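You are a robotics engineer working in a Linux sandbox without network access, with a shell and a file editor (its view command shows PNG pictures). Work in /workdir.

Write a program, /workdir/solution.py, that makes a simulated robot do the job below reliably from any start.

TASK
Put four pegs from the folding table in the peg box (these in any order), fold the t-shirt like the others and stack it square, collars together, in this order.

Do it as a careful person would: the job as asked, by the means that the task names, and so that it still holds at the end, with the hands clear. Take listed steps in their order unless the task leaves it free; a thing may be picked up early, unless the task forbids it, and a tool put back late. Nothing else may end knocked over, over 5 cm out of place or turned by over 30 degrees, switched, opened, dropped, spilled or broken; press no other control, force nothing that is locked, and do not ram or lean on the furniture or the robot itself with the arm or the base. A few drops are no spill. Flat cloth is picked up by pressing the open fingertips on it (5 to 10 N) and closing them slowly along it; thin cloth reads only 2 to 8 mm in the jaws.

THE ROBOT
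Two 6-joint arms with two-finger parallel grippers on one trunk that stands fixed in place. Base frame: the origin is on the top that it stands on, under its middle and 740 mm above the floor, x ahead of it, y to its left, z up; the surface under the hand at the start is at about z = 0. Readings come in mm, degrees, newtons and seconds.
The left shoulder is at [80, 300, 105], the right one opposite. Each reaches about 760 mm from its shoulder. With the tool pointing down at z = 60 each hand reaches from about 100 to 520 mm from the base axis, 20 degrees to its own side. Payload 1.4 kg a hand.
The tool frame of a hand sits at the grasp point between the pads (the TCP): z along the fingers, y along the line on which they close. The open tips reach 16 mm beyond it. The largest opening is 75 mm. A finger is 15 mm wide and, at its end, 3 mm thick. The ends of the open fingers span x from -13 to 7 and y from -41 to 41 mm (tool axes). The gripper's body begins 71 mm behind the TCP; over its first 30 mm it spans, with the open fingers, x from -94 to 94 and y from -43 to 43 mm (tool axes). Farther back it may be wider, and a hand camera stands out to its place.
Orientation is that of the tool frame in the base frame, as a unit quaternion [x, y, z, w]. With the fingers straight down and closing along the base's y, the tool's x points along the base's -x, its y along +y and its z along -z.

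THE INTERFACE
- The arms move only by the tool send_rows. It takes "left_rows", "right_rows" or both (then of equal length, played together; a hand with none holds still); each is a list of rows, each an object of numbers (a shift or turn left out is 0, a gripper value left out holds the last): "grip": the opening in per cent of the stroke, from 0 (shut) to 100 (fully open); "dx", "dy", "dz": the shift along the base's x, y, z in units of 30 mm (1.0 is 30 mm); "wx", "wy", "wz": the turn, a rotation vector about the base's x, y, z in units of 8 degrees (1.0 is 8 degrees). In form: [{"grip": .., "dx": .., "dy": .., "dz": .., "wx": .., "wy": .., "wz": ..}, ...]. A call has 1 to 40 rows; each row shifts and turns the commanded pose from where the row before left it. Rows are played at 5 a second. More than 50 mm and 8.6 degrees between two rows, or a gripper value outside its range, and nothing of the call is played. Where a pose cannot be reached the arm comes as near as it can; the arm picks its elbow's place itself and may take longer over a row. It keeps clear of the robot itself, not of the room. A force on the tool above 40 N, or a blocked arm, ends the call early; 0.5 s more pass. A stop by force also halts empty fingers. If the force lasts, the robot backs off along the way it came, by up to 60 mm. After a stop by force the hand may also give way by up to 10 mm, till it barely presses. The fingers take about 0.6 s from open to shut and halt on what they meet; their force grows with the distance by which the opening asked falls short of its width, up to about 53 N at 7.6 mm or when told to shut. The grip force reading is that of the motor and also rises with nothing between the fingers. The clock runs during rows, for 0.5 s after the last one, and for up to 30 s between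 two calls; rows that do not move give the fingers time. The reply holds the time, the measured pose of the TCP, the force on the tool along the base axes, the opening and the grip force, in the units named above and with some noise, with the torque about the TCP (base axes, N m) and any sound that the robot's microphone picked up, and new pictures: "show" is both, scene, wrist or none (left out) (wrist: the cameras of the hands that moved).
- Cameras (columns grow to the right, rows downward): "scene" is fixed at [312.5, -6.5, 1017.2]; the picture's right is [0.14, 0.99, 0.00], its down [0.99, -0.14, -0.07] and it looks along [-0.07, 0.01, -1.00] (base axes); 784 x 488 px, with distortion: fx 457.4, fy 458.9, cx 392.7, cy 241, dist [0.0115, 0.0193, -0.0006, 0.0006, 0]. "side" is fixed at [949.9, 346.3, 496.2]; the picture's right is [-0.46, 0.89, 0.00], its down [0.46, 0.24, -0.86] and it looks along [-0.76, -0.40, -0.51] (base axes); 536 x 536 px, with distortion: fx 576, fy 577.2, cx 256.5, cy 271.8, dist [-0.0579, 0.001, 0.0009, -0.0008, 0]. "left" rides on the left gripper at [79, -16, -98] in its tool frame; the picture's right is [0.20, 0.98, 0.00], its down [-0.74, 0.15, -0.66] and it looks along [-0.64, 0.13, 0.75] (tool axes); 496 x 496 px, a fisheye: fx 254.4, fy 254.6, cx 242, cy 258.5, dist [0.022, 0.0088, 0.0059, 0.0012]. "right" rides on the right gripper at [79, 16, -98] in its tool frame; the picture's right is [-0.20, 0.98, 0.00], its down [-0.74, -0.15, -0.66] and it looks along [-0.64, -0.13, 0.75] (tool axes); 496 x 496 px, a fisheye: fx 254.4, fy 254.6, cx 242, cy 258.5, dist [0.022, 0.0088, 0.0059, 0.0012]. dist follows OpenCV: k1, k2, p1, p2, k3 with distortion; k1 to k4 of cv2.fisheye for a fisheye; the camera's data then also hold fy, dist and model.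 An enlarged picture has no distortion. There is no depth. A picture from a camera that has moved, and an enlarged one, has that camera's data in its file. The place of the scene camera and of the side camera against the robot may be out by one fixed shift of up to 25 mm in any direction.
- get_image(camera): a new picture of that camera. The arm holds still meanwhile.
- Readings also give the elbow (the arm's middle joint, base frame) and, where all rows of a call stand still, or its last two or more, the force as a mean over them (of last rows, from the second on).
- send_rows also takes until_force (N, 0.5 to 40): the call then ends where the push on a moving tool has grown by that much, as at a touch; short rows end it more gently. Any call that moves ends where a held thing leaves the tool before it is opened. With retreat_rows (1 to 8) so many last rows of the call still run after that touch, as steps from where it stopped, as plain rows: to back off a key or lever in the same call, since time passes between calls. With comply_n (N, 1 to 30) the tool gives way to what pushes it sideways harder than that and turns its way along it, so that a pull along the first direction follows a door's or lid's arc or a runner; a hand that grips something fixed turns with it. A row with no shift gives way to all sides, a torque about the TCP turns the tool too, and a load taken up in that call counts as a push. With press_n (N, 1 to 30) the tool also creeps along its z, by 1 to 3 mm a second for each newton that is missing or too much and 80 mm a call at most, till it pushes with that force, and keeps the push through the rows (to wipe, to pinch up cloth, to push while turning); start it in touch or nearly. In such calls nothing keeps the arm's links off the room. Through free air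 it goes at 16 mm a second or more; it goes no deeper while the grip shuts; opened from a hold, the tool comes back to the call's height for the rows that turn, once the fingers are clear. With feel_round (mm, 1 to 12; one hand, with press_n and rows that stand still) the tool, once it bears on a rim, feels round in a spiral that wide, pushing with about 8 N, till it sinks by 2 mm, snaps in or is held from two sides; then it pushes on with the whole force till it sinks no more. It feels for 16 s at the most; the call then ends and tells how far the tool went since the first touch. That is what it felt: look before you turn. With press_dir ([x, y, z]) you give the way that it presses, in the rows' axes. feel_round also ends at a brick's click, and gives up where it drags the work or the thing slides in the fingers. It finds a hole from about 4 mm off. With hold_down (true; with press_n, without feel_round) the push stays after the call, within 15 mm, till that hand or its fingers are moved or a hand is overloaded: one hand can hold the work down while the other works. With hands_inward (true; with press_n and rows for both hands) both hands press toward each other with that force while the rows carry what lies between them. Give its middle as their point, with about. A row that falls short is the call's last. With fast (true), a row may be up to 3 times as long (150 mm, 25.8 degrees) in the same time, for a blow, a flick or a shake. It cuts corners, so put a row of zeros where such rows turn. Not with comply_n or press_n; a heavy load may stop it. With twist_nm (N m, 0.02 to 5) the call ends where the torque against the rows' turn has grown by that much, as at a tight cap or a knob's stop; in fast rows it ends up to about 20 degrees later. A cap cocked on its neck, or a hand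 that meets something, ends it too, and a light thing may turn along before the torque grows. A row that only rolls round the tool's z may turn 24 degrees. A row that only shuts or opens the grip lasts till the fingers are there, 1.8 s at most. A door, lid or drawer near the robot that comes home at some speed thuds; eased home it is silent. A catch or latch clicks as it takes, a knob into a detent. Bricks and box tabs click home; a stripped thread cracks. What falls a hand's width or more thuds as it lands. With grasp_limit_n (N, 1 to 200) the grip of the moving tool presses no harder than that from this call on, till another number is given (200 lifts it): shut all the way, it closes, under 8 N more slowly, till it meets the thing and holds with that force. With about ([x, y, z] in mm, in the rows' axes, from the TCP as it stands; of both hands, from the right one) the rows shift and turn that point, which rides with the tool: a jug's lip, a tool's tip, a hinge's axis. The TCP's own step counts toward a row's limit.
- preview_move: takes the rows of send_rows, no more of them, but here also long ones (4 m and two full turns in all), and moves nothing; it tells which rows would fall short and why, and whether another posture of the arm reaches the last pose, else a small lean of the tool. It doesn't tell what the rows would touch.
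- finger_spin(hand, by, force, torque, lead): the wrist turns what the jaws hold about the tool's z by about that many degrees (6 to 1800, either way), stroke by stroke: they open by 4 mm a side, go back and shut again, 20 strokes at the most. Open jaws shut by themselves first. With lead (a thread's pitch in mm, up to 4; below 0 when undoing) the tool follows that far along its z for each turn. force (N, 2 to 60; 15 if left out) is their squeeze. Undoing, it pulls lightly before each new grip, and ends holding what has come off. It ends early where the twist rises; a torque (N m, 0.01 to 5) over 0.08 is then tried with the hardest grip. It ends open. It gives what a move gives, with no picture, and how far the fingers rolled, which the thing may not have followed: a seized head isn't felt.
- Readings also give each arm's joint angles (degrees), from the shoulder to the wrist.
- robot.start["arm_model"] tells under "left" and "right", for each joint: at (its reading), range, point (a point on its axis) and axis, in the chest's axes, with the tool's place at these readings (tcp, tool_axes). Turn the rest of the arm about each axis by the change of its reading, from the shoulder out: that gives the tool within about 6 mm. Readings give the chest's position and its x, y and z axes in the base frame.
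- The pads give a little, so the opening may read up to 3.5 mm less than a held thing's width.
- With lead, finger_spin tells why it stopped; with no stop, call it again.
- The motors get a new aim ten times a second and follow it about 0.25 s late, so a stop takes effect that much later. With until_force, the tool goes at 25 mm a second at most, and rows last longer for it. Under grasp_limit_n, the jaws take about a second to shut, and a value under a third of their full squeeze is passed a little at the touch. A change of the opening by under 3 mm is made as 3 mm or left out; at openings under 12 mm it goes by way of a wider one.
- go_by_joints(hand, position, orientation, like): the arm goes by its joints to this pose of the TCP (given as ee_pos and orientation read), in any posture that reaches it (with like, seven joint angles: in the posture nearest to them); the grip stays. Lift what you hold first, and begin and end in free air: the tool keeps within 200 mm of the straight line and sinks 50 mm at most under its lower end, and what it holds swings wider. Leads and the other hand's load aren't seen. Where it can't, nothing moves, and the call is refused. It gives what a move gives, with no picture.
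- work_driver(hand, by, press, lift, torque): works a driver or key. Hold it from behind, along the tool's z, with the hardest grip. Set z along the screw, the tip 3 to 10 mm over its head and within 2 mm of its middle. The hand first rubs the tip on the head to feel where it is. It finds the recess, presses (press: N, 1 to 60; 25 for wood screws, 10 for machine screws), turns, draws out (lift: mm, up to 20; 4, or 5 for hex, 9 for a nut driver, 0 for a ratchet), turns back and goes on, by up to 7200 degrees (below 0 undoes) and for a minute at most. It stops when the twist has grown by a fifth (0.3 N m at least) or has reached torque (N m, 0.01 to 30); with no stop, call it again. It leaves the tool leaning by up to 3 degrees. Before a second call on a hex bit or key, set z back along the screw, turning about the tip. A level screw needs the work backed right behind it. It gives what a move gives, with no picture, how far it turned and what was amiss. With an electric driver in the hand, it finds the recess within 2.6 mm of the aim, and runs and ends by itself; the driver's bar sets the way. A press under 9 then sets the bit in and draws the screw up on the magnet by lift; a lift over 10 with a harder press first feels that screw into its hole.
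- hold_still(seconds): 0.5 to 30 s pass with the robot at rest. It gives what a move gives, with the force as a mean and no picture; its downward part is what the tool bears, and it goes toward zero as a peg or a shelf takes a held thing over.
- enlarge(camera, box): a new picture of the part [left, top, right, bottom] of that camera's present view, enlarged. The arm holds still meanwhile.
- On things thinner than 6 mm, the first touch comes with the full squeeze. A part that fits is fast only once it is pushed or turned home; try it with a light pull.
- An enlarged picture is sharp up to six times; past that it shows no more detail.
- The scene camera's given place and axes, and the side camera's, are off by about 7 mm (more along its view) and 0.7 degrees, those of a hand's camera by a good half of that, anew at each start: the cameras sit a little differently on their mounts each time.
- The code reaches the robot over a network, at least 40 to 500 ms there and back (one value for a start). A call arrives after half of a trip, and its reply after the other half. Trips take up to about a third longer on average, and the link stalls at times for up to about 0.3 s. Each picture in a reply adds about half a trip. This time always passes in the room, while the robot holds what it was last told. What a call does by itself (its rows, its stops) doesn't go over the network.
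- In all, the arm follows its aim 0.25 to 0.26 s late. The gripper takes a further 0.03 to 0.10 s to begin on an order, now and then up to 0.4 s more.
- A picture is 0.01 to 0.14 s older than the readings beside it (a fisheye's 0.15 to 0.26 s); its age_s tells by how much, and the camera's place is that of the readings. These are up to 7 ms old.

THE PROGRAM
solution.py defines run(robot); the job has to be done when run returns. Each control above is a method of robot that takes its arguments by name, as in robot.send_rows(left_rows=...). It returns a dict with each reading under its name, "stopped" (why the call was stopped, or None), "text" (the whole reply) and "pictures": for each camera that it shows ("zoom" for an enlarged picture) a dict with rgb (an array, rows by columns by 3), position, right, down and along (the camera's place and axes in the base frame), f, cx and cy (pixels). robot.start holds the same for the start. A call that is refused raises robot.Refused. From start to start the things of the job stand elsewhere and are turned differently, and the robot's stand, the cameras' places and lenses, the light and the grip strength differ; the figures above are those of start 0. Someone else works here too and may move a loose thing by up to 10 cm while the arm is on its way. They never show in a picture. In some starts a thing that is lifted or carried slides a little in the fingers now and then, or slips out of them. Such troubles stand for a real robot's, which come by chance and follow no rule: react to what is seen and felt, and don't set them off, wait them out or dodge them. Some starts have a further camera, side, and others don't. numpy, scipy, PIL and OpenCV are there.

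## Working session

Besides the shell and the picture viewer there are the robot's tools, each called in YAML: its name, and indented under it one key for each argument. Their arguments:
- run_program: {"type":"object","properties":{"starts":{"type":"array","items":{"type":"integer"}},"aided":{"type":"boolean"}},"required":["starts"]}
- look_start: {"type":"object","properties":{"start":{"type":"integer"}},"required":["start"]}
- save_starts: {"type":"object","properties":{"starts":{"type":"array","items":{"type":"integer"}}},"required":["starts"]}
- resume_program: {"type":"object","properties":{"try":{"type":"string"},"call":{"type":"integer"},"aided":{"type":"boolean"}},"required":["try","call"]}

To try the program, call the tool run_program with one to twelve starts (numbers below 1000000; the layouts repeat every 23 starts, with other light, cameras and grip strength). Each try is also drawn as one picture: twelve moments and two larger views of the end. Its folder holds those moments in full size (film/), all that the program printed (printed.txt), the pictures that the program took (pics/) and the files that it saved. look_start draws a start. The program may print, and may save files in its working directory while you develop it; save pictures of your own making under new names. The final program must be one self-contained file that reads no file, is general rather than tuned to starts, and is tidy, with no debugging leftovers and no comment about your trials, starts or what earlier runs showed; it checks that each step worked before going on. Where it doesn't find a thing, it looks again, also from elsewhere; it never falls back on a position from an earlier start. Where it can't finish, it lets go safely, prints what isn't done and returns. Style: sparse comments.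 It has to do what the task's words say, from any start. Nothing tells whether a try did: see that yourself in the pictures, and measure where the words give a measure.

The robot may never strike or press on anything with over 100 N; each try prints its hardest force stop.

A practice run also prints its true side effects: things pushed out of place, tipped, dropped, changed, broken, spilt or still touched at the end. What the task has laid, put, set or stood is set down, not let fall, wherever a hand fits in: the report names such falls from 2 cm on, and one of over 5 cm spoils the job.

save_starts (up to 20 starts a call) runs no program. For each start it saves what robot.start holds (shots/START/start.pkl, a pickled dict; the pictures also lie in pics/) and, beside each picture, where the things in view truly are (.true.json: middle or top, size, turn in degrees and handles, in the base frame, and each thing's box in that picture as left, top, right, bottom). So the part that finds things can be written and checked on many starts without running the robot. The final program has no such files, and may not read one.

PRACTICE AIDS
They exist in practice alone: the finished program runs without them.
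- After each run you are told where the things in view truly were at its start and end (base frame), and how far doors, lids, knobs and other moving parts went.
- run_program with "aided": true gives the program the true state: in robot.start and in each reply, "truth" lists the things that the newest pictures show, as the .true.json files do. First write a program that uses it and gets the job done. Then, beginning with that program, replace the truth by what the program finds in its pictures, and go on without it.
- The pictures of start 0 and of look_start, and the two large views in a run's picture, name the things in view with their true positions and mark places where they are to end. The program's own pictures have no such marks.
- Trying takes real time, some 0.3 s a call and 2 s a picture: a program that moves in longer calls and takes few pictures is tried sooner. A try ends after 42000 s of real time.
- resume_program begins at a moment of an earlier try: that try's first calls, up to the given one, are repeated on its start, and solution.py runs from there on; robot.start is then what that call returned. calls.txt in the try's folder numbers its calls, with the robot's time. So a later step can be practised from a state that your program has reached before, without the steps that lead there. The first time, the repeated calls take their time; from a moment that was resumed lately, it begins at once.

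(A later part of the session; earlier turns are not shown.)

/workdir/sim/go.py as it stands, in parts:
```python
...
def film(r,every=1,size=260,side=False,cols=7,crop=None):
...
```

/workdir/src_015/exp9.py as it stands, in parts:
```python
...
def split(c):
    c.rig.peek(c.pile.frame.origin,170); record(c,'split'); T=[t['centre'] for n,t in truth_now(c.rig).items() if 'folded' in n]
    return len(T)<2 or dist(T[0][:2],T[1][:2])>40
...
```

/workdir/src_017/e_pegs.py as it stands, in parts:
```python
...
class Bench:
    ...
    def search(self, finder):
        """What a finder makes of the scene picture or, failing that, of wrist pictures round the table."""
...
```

View /workdir/tmp/a.png

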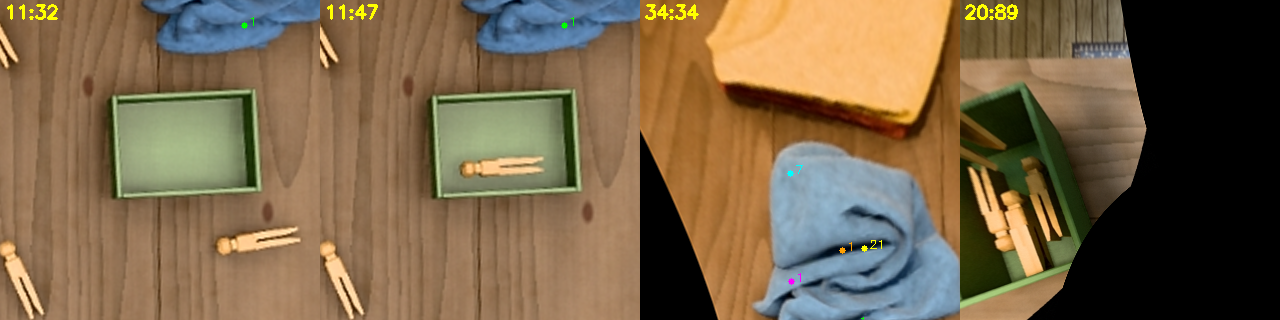

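```bash
cd /workdir/runs && for s in 46 49 52 67 68 65; do echo "== $s"; sed -n '/CHECKPOINT heap/,/CHECKPOINT spread/p' 017_start$s/log.txt | awk '/# shirt/{o=$NF} /^stage/{printf "\n%s %s open=%s ",$2,$3,o} /^(hem|open|lay|spoilt|lobe) /{printf "| %s ",substr($0,1,70)}' | cut -c1-250; echo; done
```

```text
== 46

heap False open=0.19 | lobe [280.0, 234.0] 28.59 
line False open=0.34 | lay 474.63 100 535 
diagonal False open=0.63 | hem [22.89, [399.0, 106.0], -140.0, 308.06] | lay 447.18 45 480 
sleeves False open=0.7 | hem [3.52, [453.0, -54.0], -192.25, 311.08] | lay 294.23 25 525 
hem False open=0.88 | hem [9.84, [149.0, 2.0], 1.96, 292.17] 
line False open=0.39 | lay 461.97 95 530 
diagonal False open=0.67 | hem [14.99, [374.0, -186.0], -259.56, 309.11] | lay 472.25 105 540 
sleeves False open=0.74 | hem [4.16, [536.0, 7.0], -178.58, 322.1] | lay 298.62 25 525 
hem False open=0.88 | hem [6.11, [148.0, -10.0], 1.41, 324.1] | open 8.86 -6.15 [120.6, -9.8] 1.55 

== 49

heap False open=0.19 | lobe [300.0, 134.0] 33.36 
line False open=0.39 | lay 457.27 40 475 
diagonal False open=0.64 | hem [23.93, [165.0, -10.0], -8.08, 327.25] | lay 449.67 140 575 
sleeves False open=0.73 | hem [3.61, [566.0, -70.0], -192.99, 320.2] | lay 290.11 25 525 
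hem False open=0.9 | hem [7.15, [139.0, 13.0], -7.82, 308.87] | open 7.99 -3.32 [109.0, 22.8] -9.03 

== 52

heap False open=0.2 | lobe [354.0, 108.0] 36.18 
line False open=0.39 | lay 472.39 105 540 
diagonal False open=0.68 | hem [24.98, [476.0, -147.0], -218.66, 320.16] | lay 459.11 90 525 
sleeves False open=0.72 | hem [2.99, [542.0, -119.0], -200.69, 305.71] | lay 289.6 25 515 
hem False open=0.92 | hem [10.61, [148.0, -14.0], -13.84, 284.25] 
line False open=0.38 | lay 450.74 60 495 
diagonal False open=0.54 | hem [18.75, [417.0, -49.0], -175.14, 307.1] | lay 433.63 150 555 
sleeves True open=0.78 | hem [11.67, [594.0, -171.0], -199.0, 319.41] 
line False open=0.4 | spoilt a pinch came up empty 
line False open=0.41 | spoilt a pinch came up empty 
line False open=0.41 | spoilt a pinch came up empty 
line False open=0.4 | spoilt a pinch came up empty 
line False open=0.4 

== 67

heap False open=0.19 | lobe [406.0, 156.0] 28.58 | spoilt a pinch came up empty 
heap False open=0.2 | lobe [410.0, 142.0] 12.18 
rough True open=0.34 
line False open=0.33 | lay 464.65 55 490 
diagonal False open=0.64 | hem [25.78, [418.0, -27.0], -167.15, 305.66] | lay 462.5 150 585 
sleeves False open=0.76 | hem [4.07, [582.0, -99.0], -187.98, 317.07] | lay 289.47 25 525 
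hem False open=0.89 | hem [7.03, [147.0, -3.0], -9.76, 318.61] | open 5.12 -17.68 [108.2, 0.2] -6.61 

== 68

heap False open=0.19 | lobe [522.0, 22.0] 29.37 
line False open=0.37 | lay 460.57 75 510 
diagonal False open=0.75 | hem [3.56, [500.0, 0.0], -181.45, 316.1] | lay 296.1 25 525 
hem False open=0.89 | hem [8.95, [129.0, 3.0], 1.8, 318.16] 
line False open=0.32 | lay 459.82 115 550 
diagonal False open=0.56 | hem [22.19, [341.0, -178.0], -242.03, 255.88] | lay 437.17 115 550 
sleeves False open=0.5 | hem [23.22, [360.0, -157.0], -243.43, 281.74] 
line False open=0.37 | lay 411.76 25 460 
diagonal False open=0.58 | hem [13.22, [275.0, -175.0], -254.5, 246.98] | lay 442.74 115 550 
sleeves False open=0.54 

== 65

heap False open=0.2 | lobe [534.0, -12.0] 32.17 
line False open=0.38 | lay 477.97 115 550 
diagonal False open=0.66 | hem [22.99, [458.0, -60.0], -208.84, 315.09] | lay 463.25 115 550 
sleeves False open=0.73 | hem [2.84, [529.0, -24.0], -182.57, 312.31] | lay 285.66 25 525 
hem False open=0.87 | hem [5.71, [124.0, 3.0], -0.75, 306.03] | open 8.05 12.41 [102.1, 3.2] -6.16 | lay 290.04 25 525 
hem False open=0.91 | hem [2.58, [114.0, 12.0], -5.26, 305.29] | open 5.71 8.21 [113.2, 9.8] -4.73 
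```

```bash
cd /workdir/runs && python3 -c "
from PIL import Image
print(Image.open('017_start49/film.png').size)"; for s in 46 49 67 48 50 53 59 64; do sed -n '/CHECKPOINT heap/,/CHECKPOINT spread/p' 017_start$s/log.txt | grep -E "# shirt|^hem |^open" | tail -3 | cut -c1-130 | tr '\n' ' '; echo; done
```

```text
(1280, 1000)
  # shirt [[174, -168, 11], [169, 154, 14], [445, 230, 8], [428, -207, 1]] [552.0, 4.0, 2.0] 0.88 hem [6.11, [148.0, -10.0], 1.41, 324.1] open 8.86 -6.15 [120.6, -9.8] 1.55 
  # shirt [[140, -133, 14], [191, 157, 7], [465, 205, 1], [436, -230, 15]] [531.0, -41.0, 2.0] 0.9 hem [7.15, [139.0, 13.0], -7.82, 308.87] open 7.99 -3.32 [109.0, 22.8] -9.03 
  # shirt [[149, -167, 9], [201, 134, 7], [467, 178, 6], [415, -272, 11]] [533.0, -48.0, 2.0] 0.89 hem [7.03, [147.0, -3.0], -9.76, 318.61] open 5.12 -17.68 [108.2, 0.2] -6.61 
  # shirt [[153, -156, 9], [146, 163, 11], [430, 240, 8], [437, -240, 9]] [525.0, 2.0, 2.0] 0.92 hem [3.72, [128.0, 2.0], 0.74, 308.03] open 6.92 -38.22 [99.0, 2.9] 0.08 
  # shirt [[154, -159, 11], [156, 149, 11], [446, 229, 5], [447, -162, 20]] [527.0, -14.0, 2.0] 0.9 hem [6.99, [125.0, -5.0], 1.15, 298.06] open 8.37 -0.89 [95.0, -0.2] -1.08 
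  # shirt [[156, -153, 16], [155, 149, 10], [431, 233, 10], [429, -242, 2]] [521.0, -1.0, 2.0] 0.91 hem [5.1, [129.0, 0.0], 1.12, 308.06] open 6.16 -35.53 [93.3, 5.7] -1.59 
  # shirt [[149, -180, 11], [203, 124, 12], [492, 157, 6], [405, -306, 3]] [536.0, -87.0, 2.0] 0.92 hem [5.38, [148.0, -20.0], -9.71, 308.42] open 5.34 -36.7 [111.5, -14.2] -9.77 
  # shirt [[145, -164, 18], [139, 144, 12], [419, 232, 9], [412, -242, 7]] [514.0, -7.0, 2.0] 0.92 hem [5.25, [115.0, -10.0], 1.15, 300.06] open 6.4 -38.25 [83.0, -10.4] 0.79 
```

View /workdir/runs/017_start49/film.png

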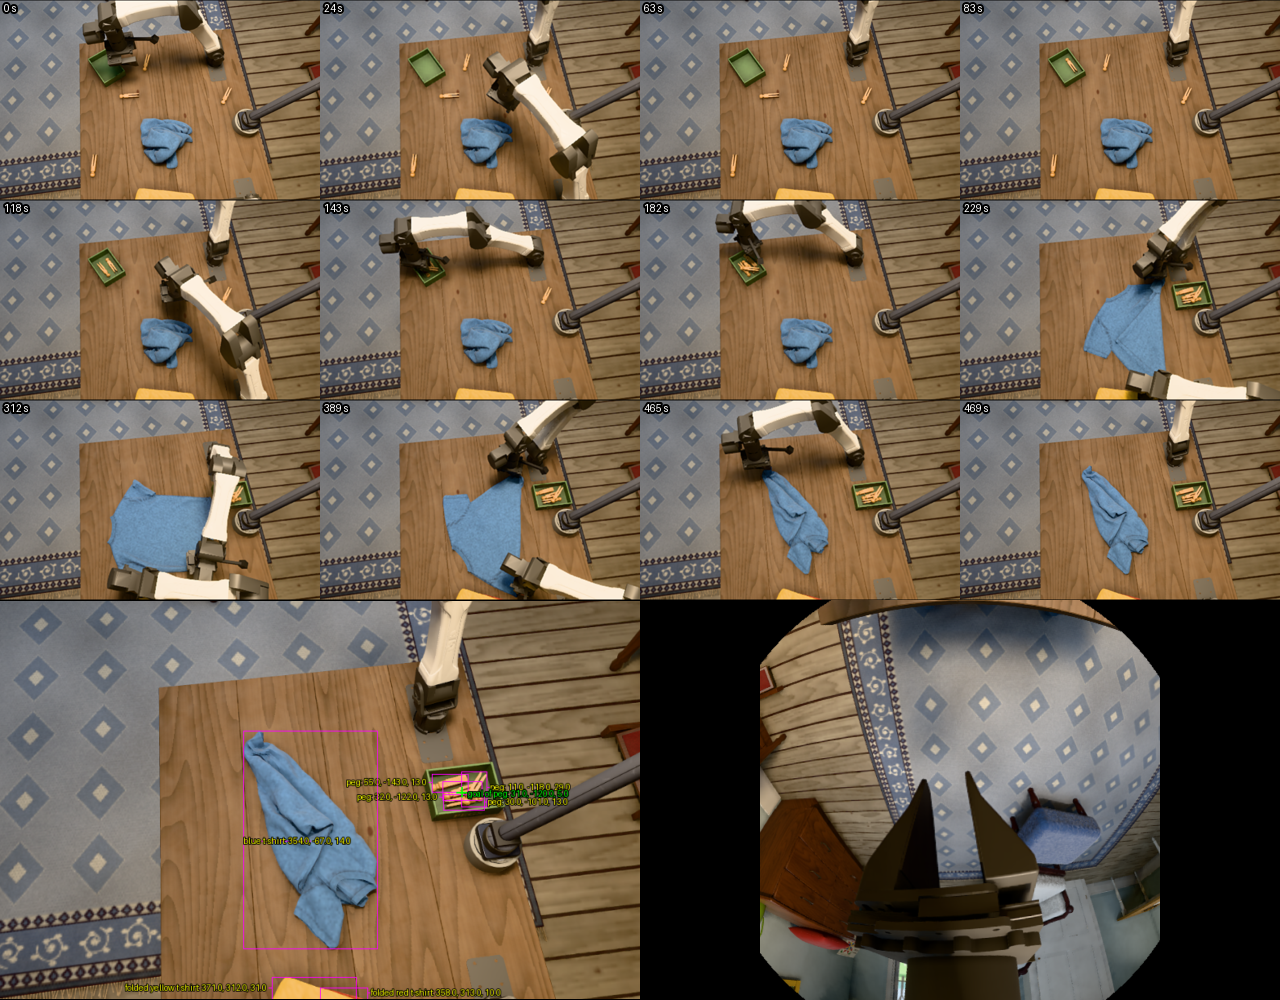

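```bash
cd /workdir/runs && sed -n '/CHECKPOINT heap/,/CHECKPOINT spread/p' 017_start65/log.txt | grep -v "preview\|^stretch\|^mask" | tail -42 | cut -c1-170; grep -h "^strip\|^packet" 017_start{46,48,50,53,59,64,65}/log.txt | awk '!s[$0]++' | cut -c1-170 | awk '/^strip/{print;n=0} /^packet/{if(n++==0)print}'
```

```text
hem [2.84, [529.0, -24.0], -182.57, 312.31]
HEMPINCH 1
HEMPINCH 2
try 20.96 [14.18, 6.78]
pinch {'left': [528.6, 114.4, 17.1, -2.6, 18.0, -0.8], 'right': [512.1, -163.9, 16.5, -2.6, 6.0, -0.3]}
  #167 t=252.7 +9s send_rows 13 l[530, 116, 71] w34.9 F[-12, 5, -3] r[512, -163, 69] w34.7 F[8, 3, 2]
  #168 t=254.4 +15s send_rows 5 l[533, 112, 17] w34.9 F[6, -3, 8] r[514, -162, 16] w34.7 F[11, 3, 4]
lacking True {'left': 0.0, 'right': 0.0} {'left': [4.2, -1.9, -0.1], 'right': [1.7, 2.1, -0.5]}
  #169 t=256.2 +37s send_rows 5 l[534, 110, 17] w3.4 F[-2, 1, 2] r[514, -160, 16] w4.3 F[11, 4, 5]
  #170 t=258.9 +53s send_rows 9 l[410, 136, 467] w3.1 F[-1, 1, -3] r[407, -135, 468] w4.1 F[4, 2, 7]
  #171 t=259.9 +16s send_rows 1 l[411, 140, 466] w3.1 F[0, -2, 1] r[407, -138, 465] w4.1 F[-1, 0, -2]
  #172 t=260.8 +15s send_rows 1 l[411, 145, 465] w3.1 F[3, -4, 8] r[407, -143, 467] w4.1 F[0, 0, -3]
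lay 285.66 25 525
  #173 t=265.8 +93s send_rows 21 l[152, 133, 27] w3.1 F[5, -1, 7] r[144, -137, 23] w4.0 F[3, 1, 2]
  #174 t=267.7 +45s send_rows 6 l[141, 155, 75] w25.9 F[0, 0, -3] r[139, -157, 76] w25.9 F[-1, 0, -2]
  #175 t=270.7 +18s send_rows 11 l[114, 590, 196] w25.9 F[-1, -1, -2] r[108, -588, 200] w25.9 F[0, 0, 1]
  #176 t=None +2s enlarge scene  1.26 times; it has an f, cx and cy of its own
  # shirt [[151, -137, 17], [125, 154, 11], [458, 206, 9], [460, -187, 15]] [531.0, -32.0, 2.0] 0.87
stage hem False
hem [5.71, [124.0, 3.0], -0.75, 306.03]
open 8.05 12.41 [102.1, 3.2] -6.16
HEMPINCH 3
HEMPINCH 4
try 4.5 [2.25, 2.25]
pinch {'left': [137.0, 135.0, 16.0, -0.7, 0.0, 0.0], 'right': [128.7, -140.9, 16.0, -0.7, 0.0, 0.0]}
  #178 t=274.9 +8s send_rows 11 l[140, 138, 68] w34.9 F[3, -4, 2] r[130, -145, 72] w34.9 F[0, 2, 1]
  #179 t=276.6 +24s send_rows 5 l[140, 135, 24] w34.6 F[0, 4, 21] r[129, -141, 19] w34.7 F[2, -2, 15]
lacking True {'left': 0.0, 'right': 0.0} {'left': [2.8, 0.4, 8.0], 'right': [0.7, 0.0, 3.0]}
  #180 t=278.8 +52s send_rows 5 l[140, 121, 24] w4.7 F[1, 3, 20] r[131, -130, 19] w3.8 F[1, -1, 12]
  #181 t=281.7 +63s send_rows 10 l[407, 133, 467] w4.3 F[-1, 0, -3] r[405, -131, 468] w3.6 F[4, 1, 9]
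  #182 t=282.7 +18s send_rows 1 l[409, 138, 467] w4.3 F[-3, 1, -7] r[407, -138, 467] w3.6 F[0, 1, 1]
  #183 t=283.6 +19s send_rows 1 l[409, 141, 465] w4.3 F[2, -2, 3] r[407, -142, 465] w3.6 F[-2, 0, -6]
lay 290.04 25 525
  #184 t=288.6 +114s send_rows 21 l[149, 135, 25] w4.3 F[3, -1, 5] r[145, -137, 25] w3.6 F[0, -1, 1]
  #185 t=290.6 +38s send_rows 6 l[141, 159, 75] w26.3 F[0, 2, -3] r[139, -159, 76] w25.6 F[0, 3, -1]
  #186 t=293.5 +20s send_rows 11 l[113, 589, 199] w26.3 F[0, -2, -2] r[109, -596, 202] w25.6 F[-1, 1, -1]
  #187 t=None +2s enlarge scene  1.26 times; it has an f, cx and cy of its own
  # shirt [[110, -124, 18], [128, 159, 4], [423, 141, 1], [468, -188, 16]] [541.0, -23.0, 2.0] 0.91
stage hem False
hem [2.58, [114.0, 12.0], -5.26, 305.29]
open 5.71 8.21 [113.2, 9.8] -4.73
CHECKPOINT spread 187 1979
strip [[554.6, -5.9], 0.49] 415.57 [94.7, 96.2, 97.6, 95.1, 96.6] [-91.4, -97.9, -96.5, -95.0, -93.5]
strip [[554.1, -2.2], 1.23] 414.83 [97.1, 97.9, 98.6, 99.2, 100.0] [-91.1, -98.4, -97.6, -96.9, -96.2]
strip [[559.5, -3.8], 0.59] 416.6 [95.2, 98.5, 99.9, 99.3, 98.7] [-94.9, -99.5, -96.2, -96.8, -97.4]
packet [[220.7, -15.4], -6.09] [178.8, 207.4] 14.39 0.97 [-3.7, 0.6, 3.1]
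strip [[529.5, 2.8], -1.25] 421.58 [84.4, 85.7, 87.0, 92.3, 93.6] [-83.9, -82.6, -83.3, -87.9, -94.6]
packet [[197.8, 10.5], -2.08] [211.0, 189.8] 4.93 0.94 [-1.2, 0.7, 0.3]
strip [[528.0, -19.6], -3.57] 415.15 [86.2, 88.0, 89.6, 91.3, 93.1] [-86.8, -88.8, -91.2, -93.6, -95.8]
packet [[185.5, 1.3], -3.19] [206.4, 189.5] 4.69 0.93 [2.0, -0.8, -1.1]
strip [[527.6, -10.4], -3.39] 419.73 [87.9, 88.8, 87.0, 88.5, 90.1] [-87.0, -85.5, -85.8, -87.8, -90.8]
packet [[189.6, 6.1], 1.04] [210.6, 184.4] 4.97 0.93 [3.9, 2.2, -6.0]
strip [[537.7, -83.3], -6.52] 412.61 [82.0, 99.0, 99.8, 97.8, 94.5] [-89.8, -91.0, -92.6, -95.2, -99.9]
packet [[174.9, -37.8], -4.3] [229.3, 217.8] 7.71 0.86 [-3.6, 4.6, -3.5]
strip [[512.3, 4.6], 4.24] 405.28 [93.0, 96.7, 94.9, 94.4, 92.0] [-95.6, -93.4, -92.4, -92.8, -94.5]
packet [[155.7, -24.9], 3.1] [222.4, 209.5] 15.15 0.91 [-1.8, 4.3, -2.2]
strip [[543.9, -31.9], -4.93] 439.28 [89.1, 92.1, 92.8, 92.7, 95.8] [-89.7, -90.6, -92.1, -92.6, -93.7]
packet [[215.9, -5.8], -5.01] [207.8, 188.7] 3.65 0.97 [-0.6, 0.4, 0.3]
```

```bash
cd /workdir/runs && cat > ../tmp/pinchstat.py <<'EOF'
import re,glob,sys,ast,numpy as np
rows=[]
for f in sorted(sum((glob.glob(f'/workdir/runs/{r}_*/log.txt') for r in sys.argv[1:]),[])):
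    L=open(f).read().split('\n'); stage=''
    for i,l in enumerate(L):
        if l.startswith('stage'): stage=l.split()[1]
        if l.startswith('CHECKPOINT'): stage=l.split()[1]+'>'
        if l.startswith('pinch {'):
            g=ast.literal_eval(l[6:]); j=next((k for k in range(i,min(i+12,len(L))) if L[k].startswith('lacking')),None)
            if j is None or not L[j+1].startswith('  #'): continue
            off=ast.literal_eval(L[j][L[j].rindex('{'):])
            for h,w in g.items():
                m=re.search(' '+h[0]+r'\[([-\d, ]+)\] w([\d.]+) F\[([-\d, ]+)\]',L[j+1])
                if not m: continue
                span=np.hypot(w[0]-60,w[1]-(300 if h=='left' else -300))
                rows.append((f[14:25],stage,h,span,w[2],float(m[2]),int(m[3].split(',')[2]),off[h],w))
print(len(rows))
for lo,hi in ((0,250),(250,350),(350,450),(450,520),(520,700)):
    r=[x for x in rows if lo<=x[3]<hi and x[4]<45]
    if r: print(lo,hi,len(r),'empty',sum(x[5]<0.4 for x in r),'Fz',np.percentile([x[6] for x in r],(10,50,90)),'w',np.percentile([x[5] for x in r],(10,50,90)).round(1),'dz',np.percentile([x[7][2] for x in r],(10,50,90)).round(),'dxy',np.percentile([np.hypot(*x[7][:2]) for x in r],(50,90)).round())
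for x in rows:
    if x[5]<0.4 and x[4]<45: print(x[0],x[1],x[2],round(x[3]),'F',x[6],x[7],x[8])
EOF
python3 ../tmp/pinchstat.py 016 017
```

```text
215
0 250 33 empty 0 Fz [10.2 14.  16.8] w [2.9 3.8 4.5] dz [2. 4. 7.] dxy [3. 6.]
250 350 21 empty 0 Fz [ 7. 10. 15.] w [2.8 3.8 5.9] dz [2. 4. 7.] dxy [3. 8.]
350 450 65 empty 0 Fz [3. 5. 8.] w [2.7 3.4 4.3] dz [-1.  2.  9.] dxy [4. 8.]
450 520 60 empty 2 Fz [2.  3.5 7. ] w [2.  3.4 4.5] dz [-2.  1. 14.] dxy [4. 7.]
520 700 16 empty 0 Fz [2.  3.  4.5] w [2.2 3.4 4.1] dz [-3. -0. 10.] dxy [ 6. 10.]
017_start46 strip> left 517 F 3 [-1.1, -6.8, 1.8] [523.2, 69.9, 16.9, -44.5, 21.4, -21.0]
017_start46 strip> left 513 F 4 [-0.4, -10.7, 1.6] [519.2, 71.8, 16.9, -43.8, 21.7, -20.8]
```

```bash
cd /workdir/runs && sed -n 459,510p 017_start46/log.txt | grep -v "preview\|^mask\|^try" | cut -c1-175;  sed -n 310,333p 017_start48/log.txt | grep -v "preview\|^mask\|^try" | cut -c1-175
```

```text
  #278 t=403.3 +15s send_rows 19 l[111, 587, 202] w26.2 F[0, -1, -2] r[114, -592, 195] w26.2 F[0, -1, 1]
  #279 t=None +2s enlarge scene  2.04 times; it has an f, cx and cy of its own
  # shirt [[158, -101, 21], [170, 6, 26], [458, -37, 8], [429, -10, 25]] [547.0, 3.0, 2.0] 0.51
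strip [[554.6, -5.9], 0.49] 415.57 [94.7, 96.2, 97.6, 95.1, 96.6] [-91.4, -97.9, -96.5, -95.0, -93.5]
expect the sides are not folded straight -16.59
pinch {'left': [523.2, 69.9, 16.9, -44.5, 21.4, -21.0], 'right': [519.4, -79.8, 20.7, 45.5, 4.1, 21.2]}
  #281 t=408.4 +8s send_rows 13 l[519, 61, 77] w35.3 F[8, -4, 2] r[511, -78, 74] w35.3 F[12, 3, 3]
  #282 t=410.1 +13s send_rows 5 l[522, 63, 19] w35.3 F[2, 0, 2] r[515, -78, 18] w35.0 F[1, 1, 2]
lacking True {'left': 0.0, 'right': 2.18} {'left': [-1.1, -6.8, 1.8], 'right': [-3.9, 2.0, -3.2]}
  #283 t=411.7 +29s send_rows 5 l[519, 56, 17] w0.0 F[3, 0, 3] r[509, -69, 15] w1.9 F[5, 1, 2]
  #284 t=413.4 +27s send_rows 4 l[509, 58, 61] w25.8 F[-7, 4, -3] r[504, -68, 72] w25.8 F[-11, -4, -4]
  #285 t=417.1 +14s send_rows 15 l[114, 594, 203] w25.8 F[0, 2, 0] r[106, -589, 199] w25.8 F[-1, 0, -1]
  #286 t=None +1s enlarge scene  2.04 times; it has an f, cx and cy of its own
  # shirt [[163, -105, 22], [170, 6, 25], [460, -33, 7], [431, -7, 25]] [546.0, 7.0, 2.0] 0.52
strip [[554.1, -2.2], 1.23] 414.83 [97.1, 97.9, 98.6, 99.2, 100.0] [-91.1, -98.4, -97.6, -96.9, -96.2]
expect the sides are not folded straight -14.43
pinch {'left': [519.2, 71.8, 16.9, -43.8, 21.7, -20.8], 'right': [505.4, -78.3, 20.7, 46.2, 3.8, 21.3]}
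  #288 t=422.0 +8s send_rows 13 l[515, 60, 71] w35.0 F[4, -2, 3] r[508, -78, 70] w35.0 F[-7, -2, -2]
  #289 t=423.9 +21s send_rows 6 l[519, 61, 18] w35.0 F[1, -2, 4] r[510, -78, 17] w35.0 F[5, 2, 6]
lacking True {'left': 0.0, 'right': 1.02} {'left': [-0.4, -10.7, 1.6], 'right': [4.4, 0.7, -4.0]}
  #290 t=426.0 +53s send_rows 5 l[514, 53, 19] w0.0 F[1, 0, 4] r[503, -70, 15] w3.0 F[5, 0, 1]
  #291 t=427.7 +39s send_rows 4 l[504, 56, 55] w25.8 F[-3, 2, -3] r[499, -67, 69] w26.2 F[-12, -5, -3]
  #292 t=431.4 +11s send_rows 15 l[105, 587, 201] w25.8 F[1, 7, 4] r[116, -592, 203] w26.2 F[-1, -1, 0]
  #293 t=None +1s enlarge scene  2.04 times; it has an f, cx and cy of its own
  # shirt [[167, -107, 22], [171, 7, 23], [464, -32, 8], [436, -1, 23]] [551.0, 5.0, 2.0] 0.51
strip [[559.5, -3.8], 0.59] 416.6 [95.2, 98.5, 99.9, 99.3, 98.7] [-94.9, -99.5, -96.2, -96.8, -97.4]
expect the sides are not folded straight -14.57
pinch {'left': [519.8, 72.1, 19.9, -44.4, 17.3, -33.8], 'right': [492.8, -77.8, 16.9, 45.6, 8.4, 8.6]}
  #295 t=436.3 +8s send_rows 13 l[522, 73, 71] w35.0 F[-12, 2, -3] r[497, -74, 74] w35.0 F[-1, 1, -1]
  #296 t=438.2 +25s send_rows 6 l[529, 67, 19] w35.0 F[1, 0, 3] r[495, -76, 16] w35.0 F[8, 4, 7]
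lacking True {'left': 0.0, 'right': 0.0} {'left': [9.6, -4.9, -0.7], 'right': [1.8, 1.6, -1.1]}
  #297 t=440.4 +57s send_rows 5 l[524, 58, 17] w0.8 F[3, 0, 2] r[490, -69, 16] w4.2 F[2, 0, 3]
  #298 t=445.1 +128s send_rows 20 l[160, 52, 38] w0.8 F[1, 0, 2] r[191, -68, 40] w4.2 F[2, 0, 2]
turned {'left': [4.3, -6.5, 3.3], 'right': [5.7, 1.5, 6.6]}
  #299 t=446.9 +38s send_rows 6 l[134, 54, 88] w25.8 F[1, 2, -4] r[163, -70, 91] w26.2 F[0, 0, -2]
  #300 t=450.4 +17s send_rows 14 l[117, 588, 202] w25.8 F[-1, -1, -2] r[116, -590, 204] w26.2 F[1, 0, 1]
  #301 t=None +2s enlarge scene  2.04 times; it has an f, cx and cy of its own
  # shirt [[138, -122, 23], [158, 17, 11], [177, -37, 16], [188, -9, 5]] [204.0, 23.0, 30.0] 0.26
packet [[220.7, -15.4], -6.09] [178.8, 207.4] 14.39 0.97 [-3.7, 0.6, 3.1]
expect the collar is not folded over straight 16.09
SPOILT Spoilt('the collar is not folded over straight')
  #302 t=None +1s enlarge scene  2.04 times; it has an f, cx and cy of its own
  #169 t=290.6 +27s send_rows 19 l[111, 589, 198] w25.7 F[-1, -2, -2] r[115, -590, 197] w26.4 F[0, -1, 1]
  #170 t=None +1s enlarge scene  1.75 times; it has an f, cx and cy of its own
  # shirt [[152, -5, 41], [122, 15, 20], [429, -15, 20], [437, 19, 16]] [517.0, 8.0, 2.0] 0.47
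strip [[529.5, 2.8], -1.25] 421.58 [84.4, 85.7, 87.0, 92.3, 93.6] [-83.9, -82.6, -83.3, -87.9, -94.6]
expect the sides are not folded straight -5.92
pinch {'left': [496.7, 78.8, 16.5, -46.2, 24.9, -26.0], 'right': [492.8, -71.8, 16.5, 43.8, 26.0, 24.9]}
  #172 t=294.9 +8s send_rows 13 l[493, 72, 67] w34.7 F[5, -2, 2] r[491, -65, 69] w35.3 F[8, 3, 1]
  #173 t=296.5 +18s send_rows 5 l[499, 71, 19] w34.7 F[1, 0, 5] r[499, -67, 19] w35.3 F[1, 1, 3]
lacking True {'left': 0.0, 'right': 0.0} {'left': [2.7, -7.6, 2.1], 'right': [6.3, 5.2, 2.5]}
  #174 t=298.7 +56s send_rows 5 l[494, 62, 19] w2.2 F[3, 1, 2] r[495, -58, 19] w1.6 F[1, 0, 3]
  #175 t=303.3 +116s send_rows 20 l[125, 70, 34] w2.2 F[2, 0, 2] r[127, -48, 37] w1.6 F[1, 1, 0]
turned {'left': [-1.5, -5.6, 1.1], 'right': [3.2, 4.8, 4.3]}
  #176 t=305.2 +51s send_rows 6 l[100, 76, 84] w26.0 F[-1, -1, -4] r[102, -53, 85] w25.7 F[0, 0, -2]
  #177 t=308.9 +20s send_rows 15 l[113, 585, 195] w26.0 F[0, -4, -2] r[116, -589, 198] w25.7 F[-1, 2, -2]
  #178 t=None +1s enlarge scene  1.75 times; it has an f, cx and cy of its own
  # shirt [[149, -3, 18], [127, 21, 11], [186, -28, 15], [203, 24, 12]] [101.0, 21.0, 2.0] 0.26
packet [[197.8, 10.5], -2.08] [211.0, 189.8] 4.93 0.94 [-1.2, 0.7, 0.3]
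expect the collar is not folded over straight -15.99
CHECKPOINT packet 178 2303
TRUTH packet 178 [['blue t-shi', [206.0, 6.0, 16.0], None], ['folded yel', [491.0, 451.0, 31.0], 87.0], ['folded red', [482.0, 463.0, 10.0], 84.0]]
```

```bash
cd /workdir/tmp && cat > pushfit.py <<'EOF'
import re,glob,sys,ast,numpy as np
def way(d): return np.array([np.cos(np.radians(d)),np.sin(np.radians(d))])
R=[]
for f in sorted(sum((glob.glob(f'/workdir/runs/{r}_*/log.txt') for r in sys.argv[1:]),[])):
    L=open(f).read().split('\n')
    for i,l in enumerate(L):
        if l.startswith('push '):
            t=l.split(' ',6); side,slant,turn,length=map(float,t[2:6]); fr=ast.literal_eval('['+t[6].replace('] [','],[')+']')
            nx=next((x for x in L[i:i+30] if x.startswith('TRUTH pile')),None); 
            if nx is None or any('stopped' in x for x in L[i:i+7]): continue
            a=fr[0]; b=ast.literal_eval(nx[11:nx.index(']',nx.index(']')+1)+1]); g=fr[1]
            ax=np.array([way(a[1]+side+turn/2),way(a[1]+side+turn/2+90)])
            span=np.hypot(fr[3][0]-60,fr[3][1]-(300 if t[1]=='left' else -300))
            R.append((length,slant,turn,*(ax@(np.array(g[0])-a[0])),*(ax@(np.array(b[0])-a[0])),b[1]-a[1],span,side))
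R=np.array(R); print(len(R))
for n,y in (('along',R[:,5]-R[:,3]),('aside',R[:,6]),('turn',R[:,7])):
    X=np.c_[np.ones(len(R)),R[:,0],R[:,4],R[:,2],(R[:,8]-400)/100]; c=np.linalg.lstsq(X,y,rcond=None)[0]
    print(n,'const,len,aside,turn,span',c.round(2),'rms',np.std(y-X@c).round(1))
for lo,hi in ((0,350),(350,500),(500,600),(600,800)):
    m=(R[:,8]>lo)&(R[:,8]<=hi); print(lo,m.sum(),np.percentile((R[:,5]-R[:,3])[m],(10,50,90)).round())
EOF
python3 pushfit.py 015 016 017; cat > slip.py <<'EOF'
exec(open('/workdir/tmp/pinchstat.py').read().split('print(len')[0])
X=[];Y=[]
for x in rows:
    w=np.array(x[8]); 
    if w[2]>45 or abs(x[7][2])>15: continue
    out=w[:2]-(60,300 if x[2]=='left' else -300); out/=np.linalg.norm(out); t=np.array([-out[1],out[0]])*(1 if x[2]=='left' else -1)
    for k in (0,1): X.append((w[4+k],out[k],out[k]*(x[3]-400)/100,t[k])); Y.append(x[7][k])
X=np.array(X);Y=np.array(Y);c=np.linalg.lstsq(X,Y,rcond=None)[0]; print('lean,out,out*span,tang',c.round(2),Y.std().round(1),(Y-X@c).std().round(1))
EOF
python3 slip.py 016 017; cat ../sim/t13.py
```

```text
54
along const,len,aside,turn,span [-12.64   0.05  -0.11   0.08  -2.09] rms 8.1
aside const,len,aside,turn,span [-0.06 -0.04  0.57 -0.    1.5 ] rms 6.4
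turn const,len,aside,turn,span [ 1.53 -0.01  0.13  1.01 -0.08] rms 4.4
0 10 [-15.  -8.   3.]
350 20 [-20. -14.  -0.]
500 13 [-22. -14.  -7.]
600 11 [-17. -11.  -2.]
lean,out,out*span,tang [ 0.12  1.46 -0.22 -0.36] 3.5 3.0
from go import *
from go import _fmt
import itertools
VERB[0]=0
def truepush(P,T,stroke,rng,c):
    # T: true pose (x,y,head); the tip follows the planned path from the measured pose
    start=(complex(*P.frame.origin),P.frame.head)
    err=complex(*rng.normal(0,4,2)); n=spin(P.sides[stroke])
    pts=[]
    for sh in np.linspace(0,1,40):
        ce,he=(v[stroke] for v in P.pushed(*start,sh)); pts.append(ce+spin(he)*P.contacts[stroke]+err)
    z,h=complex(T[0],T[1]),T[2]; back=-(P.contacts[stroke]/n).real
    pts=list(np.linspace(pts[0]-26*n*spin(start[1]),pts[0],10))+pts
    for a,b in zip(pts,pts[1:]):
        rot=spin(h)*n; q=(b-z)/rot
        if q.real<=-back: continue
        v=(b-a)/rot; x,y=-back,q.imag; D=c*c+x*x+y*y
        vx=((c*c+x*x)*v.real+x*y*v.imag)/D; vy=(x*y*v.real+(c*c+y*y)*v.imag)/D
        if abs(vy)>0.5*vx:
            m=math.copysign(.5,vy); k=v.real/(1-y*(x*m-y)/c/c); vx,vy=k,k*m
        z+=rot*complex(vx,vy); h+=math.degrees((x*vy-y*vx)/c/c)
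    return np.array([z.real,z.imag,h])
for n in eval(sys.argv[1]):
  for seed in range(int(sys.argv[2])):
    r,rig,b=setup(n,1,heap='none'); rng=np.random.default_rng(seed+n*7); c=rng.uniform(62,90)
    t=time.time(); S=Stacker(b); P=S.pile; T=[np.r_[P.frame.origin,P.frame.head]]
    fr=S.frame; P.note_cloth(filled(rectangle(fr(105,0),fr.head,230,190)))
    old=P.push; fails=[0]; log=[]
    rig.move=lambda *a,**k:True; rig.travel=lambda *a,**k:True; rig.park=lambda *a,**k:True
    rig.pos=lambda h:np.zeros(3); lim=r.lim; rig.arms["left"].fence=lim[1]-(165,0) if lim[1][0]<800 else np.array([2e3,2e3])
    def push(s):
        f=P.frame; ok=old(s)
        if ok:
            g=P.frame; P.frame=f; T[0]=truepush(P,T[0],s,rng,c); l=[l for l in LOG if l[0]=='push'][-1]
            log.append(f"{l[1][0]}{int(l[2])}/{int(l[5])}/{int(l[4])}:L{max(math.hypot(*l[8][4:]),math.hypot(*l[9][4:])):.0f}")
        else: fails[0]+=1
        return ok
    def locate(before=None): m=T[0]+rng.normal(0,1,3)*(3,3,1.5); P.frame=Frame(m[:2],m[2])
    P.push=push; P.locate=locate
    a=P.slide(P.out_of_reach); out=T[0].copy(); log.append('|')
    P.top=64; P.note_cloth(P.cloth&False); b_=P.slide(P.off_home)
    print(n,f'c{c:.0f}',round(a),np.round(out).astype(int),round(b_),np.round(T[0]-np.r_[P.home.origin,P.home.head]).astype(int),'fails',fails[0],' '.join(log),f'{time.time()-t:.0f}s',flush=True)
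```

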